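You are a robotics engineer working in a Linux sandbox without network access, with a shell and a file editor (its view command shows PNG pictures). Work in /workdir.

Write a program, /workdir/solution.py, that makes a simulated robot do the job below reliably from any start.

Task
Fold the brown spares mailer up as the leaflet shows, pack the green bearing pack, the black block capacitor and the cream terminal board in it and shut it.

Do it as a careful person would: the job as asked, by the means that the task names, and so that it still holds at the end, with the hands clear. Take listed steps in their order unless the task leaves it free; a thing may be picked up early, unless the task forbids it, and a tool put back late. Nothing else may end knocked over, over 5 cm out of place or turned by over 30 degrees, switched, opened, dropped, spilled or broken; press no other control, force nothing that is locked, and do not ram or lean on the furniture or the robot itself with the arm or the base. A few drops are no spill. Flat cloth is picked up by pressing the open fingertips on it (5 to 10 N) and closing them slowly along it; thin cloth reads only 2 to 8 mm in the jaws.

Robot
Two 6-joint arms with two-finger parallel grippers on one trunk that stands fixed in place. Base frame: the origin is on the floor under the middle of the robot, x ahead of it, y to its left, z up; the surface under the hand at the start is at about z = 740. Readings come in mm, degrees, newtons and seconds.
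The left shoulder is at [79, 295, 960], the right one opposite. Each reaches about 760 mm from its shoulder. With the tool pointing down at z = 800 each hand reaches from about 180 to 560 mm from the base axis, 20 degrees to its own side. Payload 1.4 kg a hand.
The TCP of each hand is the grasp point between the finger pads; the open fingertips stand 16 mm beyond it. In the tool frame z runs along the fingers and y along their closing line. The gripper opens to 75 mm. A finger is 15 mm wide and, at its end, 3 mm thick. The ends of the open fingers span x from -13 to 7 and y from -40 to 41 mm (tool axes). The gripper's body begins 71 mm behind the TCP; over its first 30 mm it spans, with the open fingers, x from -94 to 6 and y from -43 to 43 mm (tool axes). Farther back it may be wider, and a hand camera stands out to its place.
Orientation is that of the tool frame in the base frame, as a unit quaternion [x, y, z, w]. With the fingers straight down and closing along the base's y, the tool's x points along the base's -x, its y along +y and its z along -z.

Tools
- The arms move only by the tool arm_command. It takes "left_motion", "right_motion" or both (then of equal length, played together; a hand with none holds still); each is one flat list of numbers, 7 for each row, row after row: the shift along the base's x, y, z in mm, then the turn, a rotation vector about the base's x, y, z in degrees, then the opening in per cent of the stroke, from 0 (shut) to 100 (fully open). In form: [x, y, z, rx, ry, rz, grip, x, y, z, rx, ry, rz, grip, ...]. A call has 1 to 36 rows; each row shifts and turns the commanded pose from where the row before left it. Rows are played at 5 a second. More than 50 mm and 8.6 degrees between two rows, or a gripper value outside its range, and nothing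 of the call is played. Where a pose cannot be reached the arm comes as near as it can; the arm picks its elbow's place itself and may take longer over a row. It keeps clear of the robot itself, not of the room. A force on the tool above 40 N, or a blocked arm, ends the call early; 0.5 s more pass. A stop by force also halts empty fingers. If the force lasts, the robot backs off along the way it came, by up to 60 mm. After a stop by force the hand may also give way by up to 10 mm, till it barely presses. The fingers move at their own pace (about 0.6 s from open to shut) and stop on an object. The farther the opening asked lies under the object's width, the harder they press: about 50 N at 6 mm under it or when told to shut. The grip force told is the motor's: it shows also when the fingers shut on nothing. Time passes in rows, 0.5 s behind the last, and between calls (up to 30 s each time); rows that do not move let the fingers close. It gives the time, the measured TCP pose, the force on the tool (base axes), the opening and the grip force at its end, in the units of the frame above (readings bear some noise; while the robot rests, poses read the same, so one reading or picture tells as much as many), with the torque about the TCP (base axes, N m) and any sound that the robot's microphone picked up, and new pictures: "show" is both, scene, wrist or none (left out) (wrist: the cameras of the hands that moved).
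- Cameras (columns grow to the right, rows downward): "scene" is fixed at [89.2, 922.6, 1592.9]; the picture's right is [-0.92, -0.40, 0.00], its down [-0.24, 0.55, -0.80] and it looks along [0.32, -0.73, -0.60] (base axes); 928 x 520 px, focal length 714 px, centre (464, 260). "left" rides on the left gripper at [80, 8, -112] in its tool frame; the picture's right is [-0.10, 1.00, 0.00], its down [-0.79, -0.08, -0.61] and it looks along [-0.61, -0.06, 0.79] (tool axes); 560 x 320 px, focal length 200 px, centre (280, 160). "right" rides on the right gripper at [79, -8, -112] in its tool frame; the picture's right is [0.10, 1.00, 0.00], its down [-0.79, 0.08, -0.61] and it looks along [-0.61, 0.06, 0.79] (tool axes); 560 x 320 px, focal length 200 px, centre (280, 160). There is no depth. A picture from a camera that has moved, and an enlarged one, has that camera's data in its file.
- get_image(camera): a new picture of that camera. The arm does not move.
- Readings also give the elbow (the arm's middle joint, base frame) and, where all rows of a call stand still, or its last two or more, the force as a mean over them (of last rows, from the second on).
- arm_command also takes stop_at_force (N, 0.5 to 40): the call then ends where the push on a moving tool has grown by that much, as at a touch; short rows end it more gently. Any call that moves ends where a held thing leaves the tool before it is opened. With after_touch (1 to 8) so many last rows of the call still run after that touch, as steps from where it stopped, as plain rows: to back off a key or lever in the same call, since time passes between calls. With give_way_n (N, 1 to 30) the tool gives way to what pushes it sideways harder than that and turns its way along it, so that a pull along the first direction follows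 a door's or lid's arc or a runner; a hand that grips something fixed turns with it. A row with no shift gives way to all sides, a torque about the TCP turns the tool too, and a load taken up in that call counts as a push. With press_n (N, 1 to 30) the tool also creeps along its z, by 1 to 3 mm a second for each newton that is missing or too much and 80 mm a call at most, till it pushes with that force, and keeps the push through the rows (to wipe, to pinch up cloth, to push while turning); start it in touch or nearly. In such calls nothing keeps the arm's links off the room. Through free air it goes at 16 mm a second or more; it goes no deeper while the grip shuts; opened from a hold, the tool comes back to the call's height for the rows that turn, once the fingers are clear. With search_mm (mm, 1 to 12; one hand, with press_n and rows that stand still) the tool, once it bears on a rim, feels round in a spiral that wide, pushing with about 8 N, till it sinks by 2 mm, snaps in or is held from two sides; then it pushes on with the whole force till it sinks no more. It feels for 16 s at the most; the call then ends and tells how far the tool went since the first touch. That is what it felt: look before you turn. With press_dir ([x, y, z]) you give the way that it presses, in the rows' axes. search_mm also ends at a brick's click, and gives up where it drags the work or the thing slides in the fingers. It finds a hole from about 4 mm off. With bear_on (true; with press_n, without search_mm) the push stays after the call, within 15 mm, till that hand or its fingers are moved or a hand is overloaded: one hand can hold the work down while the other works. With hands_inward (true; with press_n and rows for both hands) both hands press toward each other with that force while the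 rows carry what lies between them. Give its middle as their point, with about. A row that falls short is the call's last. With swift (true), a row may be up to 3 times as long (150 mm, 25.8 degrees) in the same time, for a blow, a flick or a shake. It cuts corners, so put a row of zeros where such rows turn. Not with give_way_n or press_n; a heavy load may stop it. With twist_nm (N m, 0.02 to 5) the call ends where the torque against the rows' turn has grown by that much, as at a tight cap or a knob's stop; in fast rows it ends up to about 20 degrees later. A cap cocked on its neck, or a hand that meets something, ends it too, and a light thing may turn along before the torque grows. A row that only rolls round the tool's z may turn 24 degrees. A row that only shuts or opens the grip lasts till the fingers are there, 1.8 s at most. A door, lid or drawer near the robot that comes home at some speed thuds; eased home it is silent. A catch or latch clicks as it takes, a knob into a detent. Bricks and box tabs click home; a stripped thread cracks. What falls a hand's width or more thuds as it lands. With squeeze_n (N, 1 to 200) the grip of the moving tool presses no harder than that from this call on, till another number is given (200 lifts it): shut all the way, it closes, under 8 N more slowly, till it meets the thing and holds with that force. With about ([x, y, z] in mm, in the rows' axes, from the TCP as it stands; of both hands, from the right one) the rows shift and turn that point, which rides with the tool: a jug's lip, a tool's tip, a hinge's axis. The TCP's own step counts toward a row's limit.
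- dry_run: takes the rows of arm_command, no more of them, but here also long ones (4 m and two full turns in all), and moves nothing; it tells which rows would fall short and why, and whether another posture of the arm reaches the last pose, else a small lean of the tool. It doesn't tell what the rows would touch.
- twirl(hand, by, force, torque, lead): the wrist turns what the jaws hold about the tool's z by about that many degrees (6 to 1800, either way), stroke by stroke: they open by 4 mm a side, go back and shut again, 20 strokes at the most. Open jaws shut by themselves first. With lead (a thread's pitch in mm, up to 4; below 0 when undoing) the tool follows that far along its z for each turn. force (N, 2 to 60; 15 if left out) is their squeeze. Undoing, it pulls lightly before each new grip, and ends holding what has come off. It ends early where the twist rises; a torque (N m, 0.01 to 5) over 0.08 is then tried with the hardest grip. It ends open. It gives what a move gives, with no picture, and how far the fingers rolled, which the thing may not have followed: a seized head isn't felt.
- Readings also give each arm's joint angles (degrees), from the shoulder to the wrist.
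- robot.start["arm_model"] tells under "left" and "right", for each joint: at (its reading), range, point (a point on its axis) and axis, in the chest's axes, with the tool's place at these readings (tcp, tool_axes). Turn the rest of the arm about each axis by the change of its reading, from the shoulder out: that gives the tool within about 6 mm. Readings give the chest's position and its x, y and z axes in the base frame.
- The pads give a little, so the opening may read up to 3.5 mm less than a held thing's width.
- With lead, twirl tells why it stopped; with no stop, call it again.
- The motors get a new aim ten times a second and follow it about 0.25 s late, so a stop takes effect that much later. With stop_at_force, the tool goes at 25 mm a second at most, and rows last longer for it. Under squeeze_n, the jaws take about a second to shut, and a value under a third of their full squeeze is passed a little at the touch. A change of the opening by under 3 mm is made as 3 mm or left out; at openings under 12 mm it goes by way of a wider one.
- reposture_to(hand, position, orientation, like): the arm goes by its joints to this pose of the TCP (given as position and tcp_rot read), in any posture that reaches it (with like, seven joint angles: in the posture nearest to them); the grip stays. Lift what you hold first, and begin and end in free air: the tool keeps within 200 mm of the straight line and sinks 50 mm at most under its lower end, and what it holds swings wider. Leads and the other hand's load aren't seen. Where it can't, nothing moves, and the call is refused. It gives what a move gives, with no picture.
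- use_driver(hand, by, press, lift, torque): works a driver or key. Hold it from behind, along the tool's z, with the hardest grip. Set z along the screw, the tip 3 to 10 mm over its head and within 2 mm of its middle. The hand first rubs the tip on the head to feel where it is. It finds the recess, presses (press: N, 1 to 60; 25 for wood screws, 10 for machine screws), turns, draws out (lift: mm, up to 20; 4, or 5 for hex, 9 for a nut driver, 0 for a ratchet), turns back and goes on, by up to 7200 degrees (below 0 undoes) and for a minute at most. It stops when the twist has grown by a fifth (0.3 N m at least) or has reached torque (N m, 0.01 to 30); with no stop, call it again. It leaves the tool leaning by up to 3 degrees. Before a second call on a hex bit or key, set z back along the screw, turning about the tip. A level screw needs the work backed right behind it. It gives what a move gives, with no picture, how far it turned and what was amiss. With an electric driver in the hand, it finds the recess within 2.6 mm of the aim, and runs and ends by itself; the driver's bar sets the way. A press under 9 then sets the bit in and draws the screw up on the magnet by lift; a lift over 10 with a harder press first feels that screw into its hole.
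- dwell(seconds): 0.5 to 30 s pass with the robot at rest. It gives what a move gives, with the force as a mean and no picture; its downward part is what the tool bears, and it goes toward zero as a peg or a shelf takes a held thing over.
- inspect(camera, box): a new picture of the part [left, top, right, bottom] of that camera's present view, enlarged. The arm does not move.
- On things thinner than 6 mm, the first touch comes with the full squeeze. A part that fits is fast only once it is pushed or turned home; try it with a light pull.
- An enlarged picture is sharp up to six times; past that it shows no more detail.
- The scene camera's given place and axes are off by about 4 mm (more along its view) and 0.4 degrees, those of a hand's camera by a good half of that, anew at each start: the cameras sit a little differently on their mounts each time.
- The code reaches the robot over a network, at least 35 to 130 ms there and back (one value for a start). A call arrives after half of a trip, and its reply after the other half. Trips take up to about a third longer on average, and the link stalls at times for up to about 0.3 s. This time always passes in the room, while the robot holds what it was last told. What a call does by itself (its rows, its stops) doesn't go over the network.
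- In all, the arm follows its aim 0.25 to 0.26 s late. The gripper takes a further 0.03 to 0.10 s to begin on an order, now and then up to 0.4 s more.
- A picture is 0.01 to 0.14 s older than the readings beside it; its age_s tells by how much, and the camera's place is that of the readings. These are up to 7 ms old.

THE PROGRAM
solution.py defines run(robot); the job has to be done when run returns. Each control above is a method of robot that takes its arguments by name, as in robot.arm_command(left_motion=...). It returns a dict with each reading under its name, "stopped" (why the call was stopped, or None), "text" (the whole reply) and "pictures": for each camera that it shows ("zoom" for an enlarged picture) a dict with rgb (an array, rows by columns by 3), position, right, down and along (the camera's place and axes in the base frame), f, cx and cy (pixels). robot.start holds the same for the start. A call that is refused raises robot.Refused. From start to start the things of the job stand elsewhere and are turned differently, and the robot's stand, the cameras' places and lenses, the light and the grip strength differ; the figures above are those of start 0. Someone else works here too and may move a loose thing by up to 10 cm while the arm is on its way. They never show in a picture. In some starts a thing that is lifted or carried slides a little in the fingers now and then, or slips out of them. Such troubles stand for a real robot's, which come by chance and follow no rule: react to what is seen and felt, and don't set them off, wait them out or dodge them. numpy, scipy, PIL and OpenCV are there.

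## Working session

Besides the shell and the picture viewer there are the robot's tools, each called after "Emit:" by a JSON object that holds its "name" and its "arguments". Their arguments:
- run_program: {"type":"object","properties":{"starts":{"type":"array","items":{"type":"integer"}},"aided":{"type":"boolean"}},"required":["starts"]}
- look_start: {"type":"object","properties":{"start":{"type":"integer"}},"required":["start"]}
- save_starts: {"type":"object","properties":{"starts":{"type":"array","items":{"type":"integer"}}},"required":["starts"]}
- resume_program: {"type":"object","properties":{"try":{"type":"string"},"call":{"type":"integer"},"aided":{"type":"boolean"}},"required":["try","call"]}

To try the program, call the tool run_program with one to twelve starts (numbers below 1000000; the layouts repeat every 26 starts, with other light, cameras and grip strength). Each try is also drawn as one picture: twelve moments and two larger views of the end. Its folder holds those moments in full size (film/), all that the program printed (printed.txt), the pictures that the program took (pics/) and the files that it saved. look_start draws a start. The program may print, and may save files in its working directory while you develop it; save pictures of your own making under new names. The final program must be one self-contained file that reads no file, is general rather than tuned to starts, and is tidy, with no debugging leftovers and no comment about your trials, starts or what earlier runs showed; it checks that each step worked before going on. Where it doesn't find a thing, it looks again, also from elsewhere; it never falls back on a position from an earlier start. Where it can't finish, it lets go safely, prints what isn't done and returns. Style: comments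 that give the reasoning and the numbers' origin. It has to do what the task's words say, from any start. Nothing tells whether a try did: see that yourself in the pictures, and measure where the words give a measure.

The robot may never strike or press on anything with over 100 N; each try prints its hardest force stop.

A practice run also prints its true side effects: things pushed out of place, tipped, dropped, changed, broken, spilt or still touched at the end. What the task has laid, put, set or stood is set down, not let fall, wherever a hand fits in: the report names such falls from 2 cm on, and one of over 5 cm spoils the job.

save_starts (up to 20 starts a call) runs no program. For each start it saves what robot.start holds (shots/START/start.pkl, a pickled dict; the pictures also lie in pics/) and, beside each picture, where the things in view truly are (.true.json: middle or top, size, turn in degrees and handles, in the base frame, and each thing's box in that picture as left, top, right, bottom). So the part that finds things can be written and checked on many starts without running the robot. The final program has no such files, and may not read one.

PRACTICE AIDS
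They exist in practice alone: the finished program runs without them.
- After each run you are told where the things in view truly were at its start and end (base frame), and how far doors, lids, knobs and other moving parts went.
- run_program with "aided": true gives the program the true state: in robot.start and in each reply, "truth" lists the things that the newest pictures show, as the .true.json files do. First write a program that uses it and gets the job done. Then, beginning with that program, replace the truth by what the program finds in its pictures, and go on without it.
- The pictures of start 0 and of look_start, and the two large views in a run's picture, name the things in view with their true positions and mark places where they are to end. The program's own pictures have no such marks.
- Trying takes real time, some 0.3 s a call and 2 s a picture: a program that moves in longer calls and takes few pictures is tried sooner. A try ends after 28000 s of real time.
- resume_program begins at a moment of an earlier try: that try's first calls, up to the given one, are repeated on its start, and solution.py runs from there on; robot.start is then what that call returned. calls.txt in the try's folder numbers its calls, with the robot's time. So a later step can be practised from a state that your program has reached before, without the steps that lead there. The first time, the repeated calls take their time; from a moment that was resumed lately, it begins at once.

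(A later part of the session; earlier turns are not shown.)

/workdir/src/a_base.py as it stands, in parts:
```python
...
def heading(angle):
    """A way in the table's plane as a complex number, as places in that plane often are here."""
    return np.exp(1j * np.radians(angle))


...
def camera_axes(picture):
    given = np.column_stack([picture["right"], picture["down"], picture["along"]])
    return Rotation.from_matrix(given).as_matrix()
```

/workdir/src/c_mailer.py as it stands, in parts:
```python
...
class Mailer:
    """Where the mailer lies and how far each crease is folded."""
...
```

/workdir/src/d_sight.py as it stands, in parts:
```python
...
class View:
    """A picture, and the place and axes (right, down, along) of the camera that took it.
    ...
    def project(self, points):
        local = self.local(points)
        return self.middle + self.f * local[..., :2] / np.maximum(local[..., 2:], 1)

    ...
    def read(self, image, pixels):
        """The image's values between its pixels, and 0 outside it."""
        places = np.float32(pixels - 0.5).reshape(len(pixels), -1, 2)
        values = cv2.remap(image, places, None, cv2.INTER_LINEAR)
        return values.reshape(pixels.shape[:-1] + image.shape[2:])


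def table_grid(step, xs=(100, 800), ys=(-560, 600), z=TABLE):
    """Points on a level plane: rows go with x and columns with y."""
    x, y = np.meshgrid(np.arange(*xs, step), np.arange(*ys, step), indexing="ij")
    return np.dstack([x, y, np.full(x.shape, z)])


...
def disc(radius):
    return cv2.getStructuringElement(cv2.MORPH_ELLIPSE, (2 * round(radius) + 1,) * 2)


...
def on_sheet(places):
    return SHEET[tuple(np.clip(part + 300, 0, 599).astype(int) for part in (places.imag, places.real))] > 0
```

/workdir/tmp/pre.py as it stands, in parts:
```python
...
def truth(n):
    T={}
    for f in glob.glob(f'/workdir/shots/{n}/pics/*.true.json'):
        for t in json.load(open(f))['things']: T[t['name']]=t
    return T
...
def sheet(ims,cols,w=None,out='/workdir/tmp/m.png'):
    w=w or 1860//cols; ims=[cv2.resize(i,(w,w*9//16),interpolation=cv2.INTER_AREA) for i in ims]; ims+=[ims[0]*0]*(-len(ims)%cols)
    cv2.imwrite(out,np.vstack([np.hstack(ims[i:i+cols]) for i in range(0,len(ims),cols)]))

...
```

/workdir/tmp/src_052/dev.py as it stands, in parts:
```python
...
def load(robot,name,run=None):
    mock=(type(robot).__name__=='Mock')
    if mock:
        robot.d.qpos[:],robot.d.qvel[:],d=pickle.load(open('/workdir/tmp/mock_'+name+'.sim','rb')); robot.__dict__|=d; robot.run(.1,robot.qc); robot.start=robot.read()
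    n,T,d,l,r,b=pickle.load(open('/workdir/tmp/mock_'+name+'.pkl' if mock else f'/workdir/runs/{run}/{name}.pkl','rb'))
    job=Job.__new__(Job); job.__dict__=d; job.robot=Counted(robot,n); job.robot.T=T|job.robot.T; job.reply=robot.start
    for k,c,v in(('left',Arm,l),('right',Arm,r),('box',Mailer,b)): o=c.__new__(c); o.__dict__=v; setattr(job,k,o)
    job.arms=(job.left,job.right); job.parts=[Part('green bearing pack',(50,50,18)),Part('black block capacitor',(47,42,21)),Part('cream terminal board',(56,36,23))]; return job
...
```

```bash
cd /workdir; cat src/m_job.py
```

```text
# ---------------------------------------------------------------------------------------- folding


class Job(Placer):
    def prise(self, arm, crease, out, width, least=0, top=34, squeeze=13, force=20):
        """Start a flap that lies flat on the table, so that a fingertip fits under it.

        The open jaws straddle it: one fingertip bears on the card behind the crease, the other
        stands on the table at the flap's rim. They close gently, and a quick roll about the first
        carries the rim up by friction. At 34 degrees the crease keeps some 15.
        """
        f = self.box.frame(arm)
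        behind = OPEN - width - 7
        pivot = f.at(*crease, CARD) - behind * f.way(*out)
        out, ahead = f.way(*out), f.way(out[1], out[0], 0)

        def across(roll):
            return out * cos(roll) + Z * sin(roll)

        def pose(roll, gap, lean):
            axes = attitude(across(roll - 90) * cos(lean) + ahead * sin(lean), -ahead)
            return pivot + 5 * sin(lean) * Z + across(roll) * gap / 2, axes

        def bearing(roll, gap):
            """20 N down, borne by the inner fingertip."""
            return np.r_[-force * Z, np.cross(across(roll) * gap / 2, force * Z)]

        lean = next((lean for lean in range(least, 41, 5)
                     if arm.reaches(*pose(top, 65, lean)) and arm.reaches(*pose(-3, OPEN, lean))), 40)
        print('lean', lean)
        p, axes = pose(-3, OPEN, lean)
        arm.swing(p + 50 * Z - 20 * ahead, axes, OPEN).to(p + 8 * Z, speed=80)
        self.settle(arm)
        arm.to(p, speed=30).to(push=-4 * Z).to(push=bearing(-3, 0.4 * OPEN))
        self.play()
        arm.to(gap=61, push=bearing(-3, 0.7 * OPEN)).wait(3)
        self.play(squeeze_n=squeeze)
        print('gap', arm.opening, 'miss', arm.miss())
        for roll in np.linspace(0, top, 7)[1:]:
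            gap = np.sqrt(width ** 2 - (behind * sin(roll)) ** 2) + behind * cos(roll)
            arm.to(*pose(roll, gap, lean), gap=45, push=bearing(roll, gap))
        arm.wait(1)
        self.probe(arm, 'rolled')
        print('gap', arm.opening)
        arm.wait(2, OPEN).to().to(by=5 * out + 15 * Z).to(p + 60 * Z - 20 * ahead, axes)
        self.play(squeeze_n=200)

    def press(self, arm, p, axes, force=14):
        """Queue the shut fingertips down on the card at p, to hold it."""
        p = p + lowest(axes) * Z
        arm.swing(p + 75 * Z, axes, 0).to(p + 6 * Z).to(p, speed=30).to(push=-force * Z)

    def hold(self, holder, x, y, along, camera):
        f = self.box.frame(holder)
        self.press(holder, f.at(x, y, CARD), f.aim(along, camera))

    def release(self, arm):
        """Queue both hands away from the mailer, the holding one last."""
        holder = self.other(arm)
        self.lift(arm, 130)
        self.meet()
        self.rest(arm)
        holder.to().to(by=90 * unit(Z - holder.pose(holder.wanted)[1][:, 2]))
        self.rest(holder)

    def slip_under(self, arm, entry, inside, axes, hover=3, drag=1.5):
        """Slide the shut fingertips under a prised flap, from `entry` on the table to `inside`.

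        A tilted finger that is pushed along the table digs in, so it feels the table first and
        then keeps 3 to 5 mm above it.
        """
        level = lowest(axes) * Z
        arm.swing(entry + level + 55 * Z, axes, 0).to(entry + level + 7 * Z)
        self.settle(arm, 2.5)
        arm.to(entry + level - Z, speed=40).to(push=-4 * Z)
        self.play()
        felt = arm.pose()[0][2] + 0.7 - TABLE      # 4 N bend the arm by 0.7 mm unseen
        print('felt', felt - level[2])
        if felt > level[2] - 5:                    # else the entry lies beyond the table's edge
            level = felt * Z
        arm.to(entry + level + hover * Z)
        self.settle(arm, 1.2)
        print('hover miss', arm.miss())
        arm.to(inside + level + (hover + np.linalg.norm(inside - entry) / 20) * Z, speed=50, push=drag * unit(inside - entry))
        self.probe(arm, 'under')
        print('under miss', arm.miss())

    def crease_back(self, arm, top=140, hold=8):
        f = self.box.frame(arm)

        def pose(angle, radius, x, rise, bearing, off=6):
            p = f.at(x, WALL + radius * cos(angle) + off * sin(angle),
                     CARD / 2 + radius * sin(angle) - off * cos(angle))
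            return p, f.aim((-cos(rise) * cos(bearing), cos(rise) * sin(bearing), -sin(rise)), -Y)

        self.slip_under(arm, f.at(137, 160, 0), f.at(92, 156, 0), pose(0, 0, 0, 35, 26)[1])
        for stop in ((14, 99, 92, 31, 24), (28, 98, 92, 27, 18), (42, 97, 92, 24, 12), (56, 96, 92, 22, 6), (70, 95, 92, 22, 0)):
            arm.to(*pose(*stop), push=2 * f.way(0, -sin(stop[0]), cos(stop[0])))
        arm.to(*pose(45, 92, 96, 24, 5)).to(*pose(28, 86, 100, 25, 8)).to(*pose(14, 78, 100, 27, 10))
        arm.to(*pose(15, 76, 62, 27, 10))
        for stop in ((30, 74, 62, 25, 6), (48, 73, 64, 23, 0), (66, 72, 66, 22, -5), (84, 70, 66, 22, -8), (88, 42, 66, 22, -8)):
            arm.to(*pose(*stop), push=2 * f.way(0, -sin(stop[0]), cos(stop[0])))
        for angle in np.linspace(100, top, 6):
            arm.to(*pose(angle, 44, 66, 26, 0), push=angle / 30 * f.way(0, -sin(angle), cos(angle)))
        self.insist(arm, hold)
        for angle in np.linspace(top, 68, 5)[1:]:
            arm.to(*pose(angle, 40, 66, 22, 0))
        arm.to(by=f.way(85, 0, 15))

    def crease_front(self, arm, top=148, hold=9, x=40):
        f = self.box.frame(arm)

        def axes(angle):
            return f.aim((-np.interp(angle, [30, 100], [0.2, 0.7]), np.interp(angle, [20, 75], [0.52, 0.85]), -1), X)

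        def arc(angle, radius=44, off=5):
            return f.at(x, -WALL - radius * cos(angle) - off * sin(angle),
                        CARD / 2 + radius * sin(angle) - off * cos(angle))

        self.slip_under(arm, f.at(x, -121, 0), f.at(x, -112, 0), axes(0), 1.5, 0)
        for angle, y, z in ((20, -111.5, 9), (32, -107.5, 20), (45, -99, 31), (60, -86, 41), (75, -73, 47), (90, -61, 49)):
            push = (2.2 + angle / 35) * f.way(0, sin(angle), cos(angle)) + max(0, 1.5 - angle / 50) * f.way(0, cos(angle), -sin(angle))
            arm.to(f.at(x, y, z), axes(angle), push=push, speed=60)
        for angle in np.linspace(102, top, 5):
            arm.to(arc(angle, 46), axes(angle), push=5 * f.way(0, sin(angle), cos(angle)))
        self.insist(arm, hold)
        for angle in np.linspace(top, 70, 5)[1:]:
            arm.to(arc(angle))

    def insist(self, arm, seconds):
        """Push harder till the fingertips are where they are wanted, and stay: a crease that is
        held takes more set."""
        self.play()
        for _ in range(3):
            way = unit(arm.push[:3])
            short = arm.miss() @ way
            print('short', short, 'push', arm.push[:3])
            if short < 2.5:
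                break
            arm.to(push=arm.push[:3] + way * min(3, 0.3 * short))
            self.play()
        self.probe(arm, 'flat')
        self.take(self.robot.dwell(seconds=seconds))

    def walls(self):
        self.prise(self.right, (45, -WALL), -Y, 57.8, squeeze=13, force=18)
        self.look({"front wall": 15})
        self.prise(self.right, (WING, 174), X, 48.8, top=30, squeeze=12, force=15)
        self.look({"right lid wing": 15}); save(self, 'prised')
        self.back_wall(); save(self, 'back')
        if self.box.centre[0] < HOME - 8:
            self.tow(self.left)
        self.front_wall(); save(self, 'walls')

    def back_wall(self):
        self.hold(self.left, 10, -3, (-0.15, 0.85, -1), X)
        self.crease_back(self.right)
        self.release(self.right)
        self.look({"back wall": 82, "lid": 0, "right lid wing": 15})

    def tow(self, arm):
        """Draw the mailer away from the robot by the foot of its back wall."""
        f = self.box.frame(arm)
        axes = f.aim((-0.15, 0.85, -1), X)
        start = f.at(0, 25, CARD + 6) + lowest(axes) * Z
        arm.swing(start + f.way(0, -25, 70), axes, 0).to(start)
        self.settle(arm, 2)
        arm.to(f.at(0, 50, CARD + 6) + lowest(axes) * Z, speed=50)
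        arm.to(by=(HOME + 3 - self.box.centre[0]) * X, push=X, speed=50).wait(1)
        arm.to(by=f.way(0, -15, 8)).to(by=f.way(0, -35, 75))
        self.look()

    def front_wall(self):
        self.hold(self.left, 25, 16, (-0.7, 0.16, -1), X)
        self.crease_front(self.right)
        self.release(self.right)
        self.look({"front wall": 86})

    def hold_inside(self, holder):
        self.hold(holder, 28, -8, (-0.3, 0.55, -1), -Y)

    def lean_lid_back(self, arm):
        f = self.box.frame(arm)
        upright, leaning = f.aim((-0.2, 0.03, -1), -Y), f.aim((-0.3, 0.55, -1), -Y)
        self.hold(arm, 20, 0, (-0.3, 0.55, -1), -Y)
        arm.to(axes=upright, push=np.r_[f.way(0, 3, -14), np.cross(f.way(0, 82, 85), f.way(0, 3.3, -3.3))]).wait(8)
        self.probe(arm, 'leaned', ['scene'])
        arm.to(axes=leaning, push=-14 * Z)

    def fold_ear(self, arm, end, top=155, hold=5):
        f = self.box.frame(arm)
        bearing = 16 if end > 0 else 5
        axes = f.aim((-cos(20) * cos(bearing), cos(20) * sin(bearing), -sin(20)), -Y)

        def arc(angle, radius=38, off=8):
            return f.at(EAR + radius * cos(angle) + off * sin(angle),
                        end * (WALL - radius * sin(angle) + off * cos(angle)), 20)

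        start = arc(-36, 44)
        arm.swing(start + f.way(45, 0, 35), axes, 0).to(start + f.way(35, 0, 0))
        self.settle(arm, 3)
        arm.to(start)
        for angle in np.linspace(0, top, 9):
            arm.to(arc(angle), push=angle / 200 * f.way(-sin(angle), -end * cos(angle), 0))
        self.insist(arm, hold)
        for angle in (130, 105, 80):
            arm.to(arc(angle))
        arm.to(by=f.way(60, 0, 10))

    def ears(self, arm):
        self.fold_ear(arm, 1)
        self.fold_ear(arm, -1)
        self.lift(arm, 70)

    def prop(self, arm, end):
        f = self.box.frame(arm)
        axes = f.aim((-2.2, 0.1, -1), -Y) if end > 0 else f.aim((-1, 0.5, -1), X - Y)
        arm.swing(f.at(165, 0, 85), axes, 0).to(f.at(165, end * 95, 60)).to(f.at(62, end * 90, 42))
        self.settle(arm, 3)
        arm.to(f.at(62, end * 63 - 1, 42), push=f.way(0, -1.2 * end, 0), speed=60).wait(2)

    def unprop(self, arm, end):
        f = self.box.frame(arm)
        arm.to(f.at(66, end * 85, 42)).to(f.at(165, end * 95, 70))

    def side_tools(self, arm, y=-14, radius=38):
        f = self.box.frame(arm)

        def ray(angle):
            return f.way(cos(angle), 0, sin(angle))

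        def tilted(tilt):
            lean = np.interp(tilt, [35, 55], [32, 22])
            return f.aim((-sin(tilt) * cos(lean), sin(lean), -cos(tilt) * cos(lean)), -Y)

        def contact(outer, inner):
            """Where the fingertip's face bears on the inner wall. While the wall is flatter than the finger, its rim rides on the finger."""
            way = outer + inner
            steep, rest = max(way, 42), INNER_END - INNER - radius
            return (f.at(OUTER, y, CARD / 2) + (TOP - OUTER) * ray(outer) + (INNER - TOP) * ray(outer + np.interp(inner, [0, 50, 120, 150], [0, 16, 75, 92]))
                    + (radius + rest) * ray(way) - rest * ray(steep) + 3.5 * ray(steep - 90))

        def jaws(p, tilt, gap, force, couple=0, shut=None):
            axes = tilted(tilt)
            middle = p + gap / 2 * ray(-tilt)
            moment = np.cross(p - middle, force) + couple * np.cross(ray(0), ray(90))
            arm.to(middle, axes, gap if shut is None else shut, speed=70, push=np.r_[force, moment])

        def straddle(p, tilt, x, force, **more):
            """The outer finger touches the plane x: with its tip, or with its face on the wall's top corner."""
            span = f.axes.T @ (f.at(x, y, 60) - p)
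            jaws(p, tilt, span[0] / cos(tilt) if tilt > 0 else span[0] * cos(tilt) - span[2] * sin(tilt), force, **more)

        return f, y, ray, tilted, contact, jaws, straddle

    def raise_side(self, arm, first):
        f, y, ray, tilted, contact, jaws, straddle = self.side_tools(arm)
        self.slip_under(arm, f.at(220, y, 0), f.at(195, y, 0), tilted(55), 1.5)
        for outer, inner, gap in ((10, 20, 0), (20, 22, 0), (30, 24, 20), (40, 26, 45), (52, 28, 68), (66, 30, 70), (78, 34, 70)):
            jaws(contact(outer, inner), 56, gap, (1 + outer / 100) * ray(outer + inner / 2 + 90))
        for outer, inner, x, z, inward, down in ((90, 36, 108, 34, 2.4, 1.5), (91, 52, 102, 32, 2, 2.5), (91, 70, 97, 31, 1.1, 3.3), (90, 86, 94, 30, 0.5, 3.8)):
            p = contact(outer, inner)
            span = p - f.at(x, y, z)
            gap = np.linalg.norm(span)
            jaws(p, np.degrees(np.arcsin(span[2] / gap)), gap, inward * ray(180) - down * Z)
        self.meet()
        holder = self.other(arm)
        holder.to().back(95)
        if first:
            self.prop(holder, 1)
        else:
            self.rest(holder)
        self.probe(arm, 'propped')

    def close_side(self, arm, first):
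        f, y, ray, tilted, contact, jaws, straddle = self.side_tools(arm)
        for inner, tilt, x in ((102, 22, 93), (118, 10, 92), (132, 0, 91), (145, -7, 91), (157, -12, 90.5)):
            straddle(contact(89, inner), tilt, x, -4.5 * Z)
        self.probe(arm, 'rolled', [arm.name])
        for x, z, tilt in ((69, 24, -10), (74, 26, -6), (80, 28, 0)):
            straddle(f.at(x, y, z), tilt, 90, -4 * Z, shut=0)
        arm.wait(3)
        self.play(squeeze_n=22)
        print('opening', arm.opening)
        self.probe(arm, 'pinched', [arm.name])
        clicks = 0
        for z, tilt in ((26.5, -7), (25, -14), (23, -21)):
            straddle(f.at(80, y, z), tilt, 90, -9 * Z, shut=0, couple=400)
            self.play()
            clicks += self.reply['text'].count('click')
            print('opening', arm.opening, 'clicks', clicks)
            self.probe(arm, f'down {tilt}', [arm.name])
            if clicks >= 2:
                break
        here = arm.pose()[0]
        arm.to(here, tilted(0), push=-2 * Z)
        if first:
            self.unprop(self.other(arm), 1)
        self.probe(arm, 'unpropped', [arm.name])
        arm.wait(2, 50).to().back(70)
        self.play(squeeze_n=200)

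    def prise_side(self, arm, least=20, top=36):
        self.prise(arm, (INNER, -10), X, INNER_END - INNER, least, top, squeeze=14, force=16)

    def ready_side(self, arm):
        side = SIDES[arm.side]
        self.hold_inside(self.other(arm))
        self.ears(arm)
        self.prise_side(arm)
        if arm is self.left:
            self.prop(arm, -1)
            self.unprop(arm, -1)
        self.release(arm)
        self.look({side + "front ear": 86, side + "back ear": 86, side + "inner wall": 13})

    def sides(self):
        self.ready_side(self.right); save(self, 'ears1')
        self.ready_side(self.left); save(self, 'ears2')
        self.hold_inside(self.right)
        self.side(self.left); save(self, 's1')
        self.lean_lid_back(self.left)
        self.side(self.right, False); save(self, 's2')

    def side(self, arm, first=True):
        side = SIDES[arm.side]
        self.raise_side(arm, first)
        self.close_side(arm, first)
        self.lift(arm, 130)
        self.look({side + "outer wall": 90, side + "wall top": 85, side + "inner wall": 95})

    # ---- the lid

    def lid_tools(self, arm):
        f = self.box.frame(arm)

        def ray(angle):
            """Along a panel of the lid that is turned so far from upright toward the front."""
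            return f.way(0, -sin(angle), cos(angle))

        def on_lid(x, height, lid):
            return f.at(x, WALL + 1, LID - WALL + CARD / 2) + height * ray(lid)

        return f, ray, on_lid

    def clasp(self, holder):
        f = self.box.frame(holder)
        p, axes = f.at(85, -28, 46), f.aim((0, sin(40), -cos(40)), -Y)
        holder.swing(p + 65 * Z, axes, 36).to(p + 25 * Z)
        self.settle(holder, 2)
        holder.to(p, speed=60).wait(3, 6).to(push=-7 * Z)

    def unclasp(self, holder):
        holder.to().wait(2, 36).to(by=65 * Z)

    def pinch_wing(self, arm, top):
        f, ray, on_lid = self.lid_tools(arm)
        lid, wing = self.box.angles['lid'], self.box.angles[SIDES[arm.side] + 'lid wing']
        up, front = ray(lid), ray(lid + 90)
        axes = attitude(f.way(-cos(15), 0, 0) - up * sin(15) - front * sin(10), -up)
        across = axes[:, 1] * np.sign(axes[:, 1] @ front)

        def jaws(x, ahead, gap, push=(0, 0, 0), speed=80):
            """`ahead` is how far the front finger's pad is in front of the lid."""
            arm.to(on_lid(x, 56, lid) + ahead * front - gap / 2 * across, axes, gap, push, speed)

        def behind(angle):
            ahead = 37 * sin(angle) - 3 * cos(angle) + np.interp(angle, [0, 20, 60, 100], [0, 10, 8, 0])
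            return (WING + 37 * cos(angle) + 2 * sin(angle), ahead,
                    max(30, ahead + np.interp(angle, [70, 120], [20, 8])))

        x, ahead, gap = (113, -16, 30) if wing < 40 else behind(wing - 25)
        arm.swing(on_lid(155, 70, lid) + (ahead - 10) * front - gap / 2 * across, axes, gap)
        jaws(x, ahead, gap)
        self.settle(arm, 3)
        for angle in range(0 if wing < 40 else 80, 121, 20):
            jaws(*behind(angle), min(2.8, max(0, angle - wing) / 10) * (f.way(-sin(angle), 0, 0) + max(0, cos(angle)) * front))
        ahead = 48.8 * sin(top) - 5
        jaws(42, 30, 39, f.way(-2, 0, 0))
        jaws(26, 27, 37, f.way(-2, 0, 0))
        jaws(26, ahead, ahead + 11)
        arm.wait(2)
        self.probe(arm, 'wing pinched', [arm.name])
        print('opening', arm.opening)
        self.take(self.robot.dwell(seconds=6))
        jaws(27, 40, 54)
        jaws(36, 58, OPEN)
        jaws(130, 68, OPEN, speed=150)

    def fold_wing(self, arm):
        holder, wing = self.other(arm), SIDES[arm.side] + "lid wing"
        top = 156
        for _ in range(3):
            self.clasp(holder)
            self.pinch_wing(arm, top)
            self.meet()
            self.unclasp(holder)
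            self.lift(arm, 160)
            self.look({wing: 93})
            short = 93 - self.box.angles[wing]
            if short < 3:
                break
            top = min(170, top + short / 0.57)

    def crease_tuck(self, arm):
        f, ray, on_lid = self.lid_tools(arm)
        lid = self.box.angles['lid']

        def pose(lid, pitch, gap, depth=8):
            axes = attitude(-ray(pitch) * cos(20) - f.way(sin(20), 0, 0), f.way(1, 0, 0))
            return on_lid(15, TUCK - LID, lid) + depth * ray(pitch) + (gap - CARD) / 2 * ray(pitch - 90), axes

        arm.swing(*pose(lid, lid + 38, 60, 75), 60).to(*pose(lid, lid + 38, 60, 25))
        self.settle(arm, 2.5)
        arm.to(*pose(lid, lid + 38, 60), speed=60)
        self.probe(arm, 'straddled', [arm.name, 'scene'])
        for gap in (45, 33, 22, 12, 3):
            arm.to(*pose(lid, lid + 38, gap), gap)
        arm.wait(2, 0)
        self.probe(arm, 'tuck pinched', [arm.name, 'scene'])
        for part in np.linspace(0, 1, 6)[1:]:
            arm.to(*pose(lid + part * (-14 - lid), lid + 38 + part * (40 - lid), CARD), push=np.r_[-4 * Z, 170 * np.cross(ray(0), ray(90))])
        self.probe(arm, 'tuck folded', [arm.name, 'scene'])
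        self.take(self.robot.dwell(seconds=6))
        arm.to(*pose(-12, 60, CARD), push=-4 * Z).to(*pose(-9, 46, CARD), push=-3 * Z).to().wait(2, 30).back(70)
        self.look({'tuck': 53})

    def flaps(self):
        self.fold_wing(self.right)
        self.fold_wing(self.left); save(self, 'wings')
        self.crease_tuck(self.left); save(self, 'flaps')

    def shut_lid(self, arm):
        f, ray, on_lid = self.lid_tools(arm)
        lid0, tuck0 = self.box.angles['lid'], self.box.angles['tuck']
        lead = np.zeros(3)

        def on_tuck(lid, tuck, radius=43, clear=0):
            return (on_lid(8, TUCK - LID, lid) + radius * ray(lid + tuck)
                    + (CARD / 2 + clear) * ray(lid + tuck - 90))

        def on_back(lid):
            return on_lid(8, TUCK - LID - 43, lid) + CARD / 2 * ray(lid - 90)

        def pose(front, pitch, gap=50):
            """The hand whose front fingertip's inner edge is at this point."""
            axes = attitude(ray(180 + pitch) * cos(22) - f.way(sin(22), 0, 0), f.way(1, 0, 0))
            return front + gap / 2 * ray(pitch - 90) - 5 * axes[:, 0], axes, gap

        def follow(p, axes, gap, push, tries):
            for _ in range(tries):
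                arm.to(p + lead, axes, gap, push, speed=50)
                self.play()
                miss = f.way(*(f.axes.T @ (p - arm.pose()[0]) * [0, 1, 1]))
                print('        miss', f.axes.T @ miss, 'lead', f.axes.T @ lead)
                lead[:] = np.clip(lead + 0.7 * miss, -14, 14)
                if np.linalg.norm(miss) < 2:
                    break

        arm.swing(*pose(on_tuck(lid0, tuck0, 40, 32), 22)).to(*pose(on_tuck(lid0, tuck0, 40, 10), 22))
        self.settle(arm, 2)
        for lid, tuck, pitch, normal, along in ((lid0, tuck0, 22, 0, 0), (lid0 + 12, tuck0 + 2, 20, 0.7, 0), (lid0 + 22, tuck0 + 9, 18, 1.5, 0),
                                 (lid0 + 29, tuck0 + 21, 16, 2.4, 0), (25, 89, 14, 3.1, 0.3), (28, 101, 10, 3.6, 0.9), (31, 113, 4, 3.9, 1.5)):
            front = on_tuck(lid, tuck, *((40, 1.5) if tuck < 80 else (43, 0)))
            follow(*pose(front, pitch), normal * ray(lid + tuck + 90) + along * ray(lid + tuck), 3 if tuck > 110 else 1)
            if tuck > 110: self.probe(arm, f'{lid:.0f} {tuck:.0f}', [arm.name])
        for lid in (36, 45, 53, 60, 65):
            follow(*pose(on_tuck(lid, 113), lid - 33.5), -2.6 * Z + 0.8 * ray(-90), 2)
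            if lid in (65, 82): self.probe(arm, f'{lid:.0f}', [arm.name])
        for lid, pitch, gap in ((70, 24, 52), (75, 14, 62), (82, 4, 72), (91, 0, 72)):
            p, axes, gap = pose(on_back(lid) - gap * ray(pitch - 90), pitch, gap)
            arm.to(p + lead, axes, gap, push=np.r_[-5 * Z, np.cross(gap / 2 * ray(pitch - 90), -5 * Z)], speed=40)
            if lid in (65, 82): self.probe(arm, f'{lid:.0f}', [arm.name])
        arm.to(push=-9 * Z)
        self.probe(arm, 'shut', [arm.name, 'scene'])
        self.take(self.robot.dwell(seconds=8))
        arm.to().to(by=60 * Z, speed=60)
        self.look({'lid': 90, 'tuck': 90})
```

```bash
cd /workdir; cat tmp/pre.py tmp/g4.py tmp/ghost.py
```

```text
import glob,pickle,json,time,sys,copy,os
exec(''.join(open(f).read() for f in sorted(glob.glob('/workdir/src/[a-z]_*.py'))))
np.set_printoptions(precision=2,suppress=True,linewidth=220)
def truth(n):
    T={}
    for f in glob.glob(f'/workdir/shots/{n}/pics/*.true.json'):
        for t in json.load(open(f))['things']: T[t['name']]=t
    return T
def draw(box,view,reach=2,k=1):
    im=cv2.resize(np.uint8(255*(view.rgb[...,::-1]*(.5+.5*view.shown[...,None])/255)**.8),None,fx=k,fy=k); e=Edges(box,view)
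    if len(e.points):
        px=max(1.5,reach*np.median(e.scale)); o,f=e.matches(px)
        for p,ok,fr in zip(e.pixels,f&(abs(o)<.6*px),e.free): cv2.circle(im,tuple(int(v) for v in p*k),1,((0,255,0) if fr else (255,255,0)) if ok else ((0,0,255) if fr else (255,0,255)),-1)
    return im
def sheet(ims,cols,w=None,out='/workdir/tmp/m.png'):
    w=w or 1860//cols; ims=[cv2.resize(i,(w,w*9//16),interpolation=cv2.INTER_AREA) for i in ims]; ims+=[ims[0]*0]*(-len(ims)%cols)
    cv2.imwrite(out,np.vstack([np.hstack(ims[i:i+cols]) for i in range(0,len(ims),cols)]))

_vi=View.__init__
def _vinit(self,picture,*a,**k): _vi(self,picture,*a,**k); self.rgb=picture['rgb']
View.__init__=_vinit
exec(open('/workdir/tmp/ghost.py').read())
S=pickle.load(open('tmp/S.pkl','rb')); ims=[]; rng=np.random.default_rng(0)
Job.close_up=lambda j,a,p:True
_pick=Job.pick
def pick(j,arm,part,q,l):
    j.held=0; _play=j.play
    def play2(**k):
        _play()
        if arm.gap==0: arm.opening=j.w
    g=j.grips(arm,part,q,l)
    if not g: return None
    j.w=part.size[int(abs(sin(g[0][0]-part.yaw))<.7)]-1; j.play=play2
    r=_pick(j,arm,part,q,l); del j.play; j.held=j.w; j.log.append(f'{part.name[0]}{r[1]}'); return r
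Job.pick=pick
def look_flat(j):
    j.look()
    if hasattr(j,'predicted'):
        c,y=j.predicted; d=abs(c-complex(*j.box.centre)); dy=wrap(y-j.box.yaw); j.box=Mailer(np.array([c.real,c.imag])+rng.normal(0,1+.08*d,2),wrap(y+rng.normal(0,.5+.1*abs(dy)))); j.path.append(j.box)
Job.look_flat=look_flat
for n in eval(sys.argv[1]):
    T=truth(n); m=T['brown spares mailer']; j=ghost(m['centre'][:2],m['yaw']); j.log=[]; j.path=[j.box]; t=time.time()
    for p in j.parts: p.centre,p.yaw=np.array(T[p.name]['centre'][:2]),T[p.name]['yaw']
    j.table=Table(S[n]*2,j.box,j.parts); was=[p.centre for p in j.parts]; goal=j.flat_goal(); err=''
    try: quiet(j.park,goal); quiet(j.place_blank,goal)
    except Stuck as e: err=str(e)
    costs=[round(j.table.at(j.parking_costs(j.hand_for(p),p,goal),complex(*p.centre))) for p in j.parts]
    pk=[bool(j.grips(j.hand_for(p),p,across_length(p),[20])) for p in j.parts]
    print(n,'edge',j.table.edge,'goal',goal,j.log,[tuple(int(v) for v in p.centre) for p in j.parts],costs,''.join('ny'[k] for k in pk),'pushes',len(j.path)-1,err,f'{time.time()-t:.0f}s',flush=True)
    im=cv2.resize(np.dstack([np.uint8((j.table.room>0)*70)]*3)[::-1,::-1],None,fx=2,fy=2,interpolation=0); P=lambda x,y:(int((600-y)*.4),int((800-x)*.4))
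    cv2.line(im,P(j.table.edge,-600),P(j.table.edge,600),(255,255,255))
    for i,b in enumerate(j.path):
        for *_,o in PANELS.values(): cv2.polylines(im,[np.int32([P(*(turn(Z,b.yaw)@c)[:2]+b.centre) for c in o])],True,(0,140,255) if i==0 else (0,255,255) if i==len(j.path)-1 else (100,110,120))
    for p,w,c in zip(j.parts,was,((0,255,0),(255,0,255),(255,255,255))): cv2.circle(im,P(*w),12,c,1); cv2.circle(im,P(*p.centre),12,c,-1)
    cv2.putText(im,str(n),(5,25),0,.8,(0,0,255),2); cv2.imwrite(f'tmp/pk{n}.png',im)
# kinematics-only stand-in: the arms are where they are wanted
exec(open('/workdir/tmp/pre.py').read())
import io,contextlib
START=pickle.load(open('/workdir/shots/3/start.pkl','rb'))
def save(*a): pass
class G:
    start=START
    def dwell(s,seconds): return None
_step=Arm.step
def step(a,q,push): _step(a,q,push); a.trace.append((a.job.stage,a.wanted.copy(),a.gap))
Arm.step=step
def play(job,**k):
    for a in job.arms: job.rows+=len(a.rows); a.rows=[]; a.q=a.told=a.wanted; a.opening=max(a.gap,job.held)
    job.reply={'text':'click click'}
def look(job,exp={}):
    for a in job.arms: job.rest(a)
    job.play(); job.box.angles|=exp
Job.play=play; Job.take=lambda j,r:None; Job.probe=lambda j,*a:j.play(); Job.look=look; Arm.learn_friction=lambda a:None
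def ghost(centre,yaw,cal=None):
    job=Job.__new__(Job); Rig.__init__(job,G()); job.parts=the_parts(); job.box=Mailer(centre,yaw); job.stage=''; job.rows=0; job.held=0
    for a in job.arms:
        a.trace=[]; a.job=job; a.tilt=np.array([0,-1.])
        if cal: a.offset,a.shift=cal(a)
    job.look(); return job
def cloud(gap):
    F=np.vstack(fingers(gap)); return np.vstack([F,BODY*[1,40/43,1],CAMERA,WRIST])
def quiet(f,*a):
    with contextlib.redirect_stdout(io.StringIO()): return f(*a)
def stages(j):
    R,L=j.right,j.left
    def pf(): j.prise(R,(45,-WALL),-Y,57.8,squeeze=13,force=18); j.look()
    def pw(): j.prise(R,(WING,174),X,48.8,top=30,squeeze=12,force=15); j.look()
    def s1(): j.hold_inside(R); j.side(L)
    def s2(): j.lean_lid_back(L); j.side(R,False); j.box.angles['lid']=-12
    return [('prisef',pf),('prisew',pw),('back',j.back_wall),('front',j.front_wall),('readyR',lambda:j.ready_side(R)),('readyL',lambda:j.ready_side(L)),('s1',s1),('s2',s2),
            ('wingR',lambda:j.fold_wing(R)),('wingL',lambda:j.fold_wing(L)),('tuck',lambda:j.crease_tuck(L)),('lid',lambda:j.shut_lid(R))]
```

```bash
cd /workdir; cat tmp/h7.py; ls -la tmp/*.pkl; ls runs | tail -12; ls runs/053*/ | head
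```

```text
exec(open('/workdir/tmp/pre.py').read())
S=pickle.load(open('tmp/S.pkl','rb'))
for n,views in S.items():
    T=truth(n); line=f'{n} v{len(views)}'
    for part in the_parts():
        t=T[part.name]; t0=time.time()
        R=[match_part(part,views,c,TABLE) for c in part_candidates(part,views)]; R.sort(key=lambda r:-r[0]); sc,c,yaw=R[0]
        other=[r[0] for r in R if np.linalg.norm(r[1]-t['centre'][:2])>30]
        line+=f" | {sc:.2f}/{max(other,default=0):.2f} {c-t['centre'][:2]} {wrap(yaw-t['yaw'],[90,360,180][['g','b','c'].index(part.name[0])]):.0f}"
    print(line,f'{time.time()-t0:.1f}s')
-rw-r--r-- 1 agent agent    389327 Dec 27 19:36 tmp/H.pkl
-rw-r--r-- 1 agent agent    159552 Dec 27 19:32 tmp/K.pkl
-rw-r--r-- 1 agent agent     45231 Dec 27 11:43 tmp/O18.pkl
-rw-r--r-- 1 agent agent 672312129 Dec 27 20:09 tmp/S.pkl
-rw-r--r-- 1 agent agent  70997505 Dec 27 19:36 tmp/V.pkl
-rw-r--r-- 1 agent agent  14090368 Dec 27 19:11 tmp/des.pkl
-rw-r--r-- 1 agent agent     51822 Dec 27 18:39 tmp/film.pkl
-rw-r--r-- 1 agent agent    358995 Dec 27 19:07 tmp/mask.pkl
-rw-r--r-- 1 agent agent      5034 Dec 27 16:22 tmp/mock_back.pkl
-rw-r--r-- 1 agent agent      5031 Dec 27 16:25 tmp/mock_ears.pkl
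-rw-r--r-- 1 agent agent      5041 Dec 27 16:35 tmp/mock_ears1.pkl
-rw-r--r-- 1 agent agent      5549 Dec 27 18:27 tmp/mock_flaps.pkl
-rw-r--r-- 1 agent agent         0 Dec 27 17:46 tmp/mock_packed.pkl
-rw-r--r-- 1 agent agent      5034 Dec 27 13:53 tmp/mock_placed.pkl
-rw-r--r-- 1 agent agent      5121 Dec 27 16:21 tmp/mock_prised.pkl
-rw-r--r-- 1 agent agent      4975 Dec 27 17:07 tmp/mock_prop.pkl
-rw-r--r-- 1 agent agent      5034 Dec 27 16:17 tmp/mock_s1.pkl
-rw-r--r-- 1 agent agent      5031 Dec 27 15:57 tmp/mock_s2.pkl
-rw-r--r-- 1 agent agent      5034 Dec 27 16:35 tmp/mock_walls.pkl
-rw-r--r-- 1 agent agent      5483 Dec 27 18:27 tmp/mock_wings.pkl
-rw-r--r-- 1 agent agent   1464864 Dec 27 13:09 tmp/three.pkl
-rw-r--r-- 1 agent agent   1464864 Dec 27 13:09 tmp/two.pkl
045_start18
046_start18
047_start18
048_start18
049_start18
050_start18
051_start18
052_start18
053_start0
053_start18
053_start3
053_start6
runs/053_start0/:
D.pkl
calls.txt
film
film.png
pics
printed.txt
solution.py

runs/053_start18/:
```

```bash
cd /workdir; cat > tmp/c3.py <<'E'
exec(open('/workdir/tmp/pre.py').read())
ims=[]
for n in range(26):
    st=pickle.load(open(f'shots/{n}/start.pkl','rb')); m=truth(n)['brown spares mailer']; box=Mailer(m['centre'][:2],m['yaw']); line=f'{n:2d}'
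    for cam,p in st['pictures'].items():
        v=View(p,p['position'],camera_axes(p),(6,.5)); hue=v.hue+v.cast
        g=table_grid(10,(350,620),(-370,370)); pl=(g[...,0]+1j*g[...,1]-complex(*box.centre))/heading(box.yaw)
        on=np.uint8(on_sheet(pl)); ring=(cv2.dilate(on,disc(8))>0)&(cv2.dilate(on,disc(3))==0)
        px=v.project(g); ok=v.read(v.shown,px)>.9; h=v.read(hue,px)[ring&ok]
        card=v.read(hue,px)[(cv2.erode(on,disc(3))>0)&ok]
        line+=f' | {cam[0]} {v.cast} ring {np.median(h,0)-v.cast if len(h) else None} card {np.median(card,0)-v.cast if len(card) else None}'
        if cam=='scene' and n in(4,11,18):
            ims+=[p['rgb'][...,::-1],np.uint8(255*np.dstack([v.table*0,v.table,v.card]))]
    print(line)
sheet(ims,2,800)
E
OMP_NUM_THREADS=1 timeout 300 python3 tmp/c3.py
```

```text
 0 | s [-0.27  0.11] ring [ 0.03 -0.01] card [0.48 0.17] | r [-0.27  0.11] ring [ 0.01 -0.  ] card [0.48 0.17] | l [-0.24  0.12] ring [0. 0.] card [0.47 0.18]
 1 | s [-0.3   0.09] ring [ 0.02 -0.01] card [0.52 0.18] | r [-0.31  0.08] ring [ 0.01 -0.01] card [0.51 0.17] | l [-0.3   0.08] ring [ 0.06 -0.  ] card [0.5  0.17]
 2 | s [-0.31  0.1 ] ring [ 0.02 -0.  ] card [0.52 0.18] | r [-0.17  0.19] ring [ 0.01 -0.  ] card [0.5  0.17] | l [-0.31  0.09] ring [ 0.13 -0.01] card [0.51 0.17]
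 3 | s [-0.25  0.08] ring [ 0.01 -0.  ] card [0.52 0.18] | r [-0.35  0.03] ring [ 0.01 -0.  ] card [0.53 0.18] | l [-0.3   0.05] ring [0.29 0.  ] card [0.51 0.18]
 4 | s [-0.15  0.06] ring [ 0.2  -0.06] card [0.39 0.2 ] | r [-0.22  0.1 ] ring [0.23 0.01] card [0.47 0.17] | l [-0.23  0.08] ring [0.01 0.01] card [0.45 0.18]
 5 | s [-0.29  0.1 ] ring [-0. -0.] card [0.5  0.17] | r [-0.27  0.1 ] ring [ 0.02 -0.01] card [0.48 0.17] | l [-0.3   0.09] ring [-0.01 -0.  ] card [0.47 0.16]
 6 | s [-0.24  0.15] ring [ 0.01 -0.  ] card [0.53 0.17] | r [-0.26  0.14] ring [ 0.03 -0.01] card [0.52 0.17] | l [-0.24  0.2 ] ring [ 0.21 -0.  ] card [0.51 0.17]
 7 | s [-0.41  0.03] ring [ 0.02 -0.01] card [0.51 0.18] | r [-0.37  0.02] ring [ 0.07 -0.  ] card [0.52 0.18] | l [-0.33  0.05] ring [0.02 0.  ] card [0.51 0.18]
 8 | s [-0.31  0.07] ring [ 0.01 -0.01] card [0.52 0.17] | r [-0.27  0.09] ring [ 0.01 -0.  ] card [0.51 0.16] | l [-0.33  0.06] ring [0.01 0.  ] card [0.51 0.17]
 9 | s [-0.17  0.13] ring [ 0. -0.] card [0.47 0.14] | r [-0.29  0.07] ring [ 0.03 -0.01] card [0.46 0.16] | l [-0.3  0.1] ring [-0. -0.] card [0.47 0.17]
10 | s [-0.15  0.07] ring [ 0.07 -0.01] card [0.43 0.21] | r [-0.3   0.06] ring [0. 0.] card [0.48 0.15] | l [-0.35  0.02] ring [-0.01  0.  ] card [0.47 0.19]
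11 | s [-0.27 -0.03] ring [-0.01 -0.  ] card [0.39 0.21] | r [-0.32  0.02] ring [-0.01  0.01] card [0.49 0.16] | l [-0.24  0.03] ring [-0.03  0.01] card [0.42 0.19]
12 | s [-0.25  0.06] ring [-0.  0.] card [0.45 0.2 ] | r [-0.33  0.05] ring [ 0.03 -0.01] card [0.51 0.18] | l [-0.25  0.07] ring [ 0.   -0.01] card [0.45 0.19]
13 | s [-0.3   0.11] ring [ 0.01 -0.  ] card [0.52 0.18] | r [-0.26  0.17] ring [ 0.03 -0.  ] card [0.52 0.17] | l [-0.26  0.15] ring [-0.01  0.  ] card [0.52 0.17]
14 | s [-0.23  0.04] ring [ 0.04 -0.01] card [0.41 0.2 ] | r [-0.36  0.06] ring [ 0.   -0.01] card [0.52 0.16] | l [-0.31  0.05] ring [ 0.02 -0.01] card [0.47 0.18]
15 | s [-0.21  0.06] ring [-0.    0.01] card [0.41 0.2 ] | r [-0.31  0.07] ring [-0.01  0.  ] card [0.48 0.16] | l [-0.26  0.05] ring [0. 0.] card [0.45 0.19]
16 | s [-0.29  0.13] ring [ 0.01 -0.  ] card [0.5  0.18] | r [-0.28  0.15] ring [ 0.04 -0.01] card [0.51 0.17] | l [-0.31  0.14] ring [-0.01  0.  ] card [0.49 0.18]
17 | s [-0.28  0.12] ring [ 0.01 -0.  ] card [0.52 0.18] | r [-0.37  0.07] ring [ 0.05 -0.01] card [0.53 0.17] | l [-0.33  0.1 ] ring [ 0.03 -0.  ] card [0.5  0.17]
18 | s [-0.22  0.12] ring [-0.01 -0.  ] card [0.49 0.18] | r [-0.29  0.1 ] ring [ 0.02 -0.01] card [0.51 0.17] | l [-0.28  0.07] ring [0.02 0.  ] card [0.5  0.18]
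19 | s [-0.31  0.09] ring [ 0. -0.] card [0.51 0.18] | r [-0.35  0.07] ring [ 0.01 -0.01] card [0.52 0.18] | l [-0.28  0.1 ] ring [-0.01 -0.  ] card [0.51 0.18]
20 | s [-0.35  0.09] ring [-0.  0.] card [0.52 0.18] | r [-0.33  0.08] ring [ 0.01 -0.  ] card [0.5  0.17] | l [-0.28  0.1 ] ring [ 0.01 -0.  ] card [0.47 0.18]
21 | s [-0.29  0.05] ring [ 0.01 -0.01] card [0.46 0.18] | r [-0.31  0.12] ring [ 0.   -0.01] card [0.5  0.16] | l [-0.28  0.1 ] ring [-0.01  0.  ] card [0.47 0.18]
22 | s [-0.25  0.11] ring [-0.  0.] card [0.49 0.19] | r [-0.25  0.14] ring [ 0.03 -0.  ] card [0.49 0.17] | l [-0.26  0.12] ring [-0.01  0.  ] card [0.49 0.18]
23 | s [-0.3   0.09] ring [ 0.02 -0.  ] card [0.51 0.17] | r [-0.29  0.08] ring [ 0.05 -0.01] card [0.5  0.18] | l [-0.19  0.12] ring [0. 0.] card [0.46 0.18]
24 | s [-0.22  0.12] ring [ 0.01 -0.01] card [0.48 0.19] | r [-0.3  0.1] ring [ 0.01 -0.01] card [0.52 0.17] | l [-0.32  0.08] ring [ 0.02 -0.01] card [0.5  0.18]
25 | s [-0.32  0.05] ring [ 0.01 -0.  ] card [0.51 0.17] | r [-0.34  0.01] ring [-0. -0.] card [0.51 0.17] | l [-0.35  0.01] ring [ 0.01 -0.  ] card [0.51 0.17]
```

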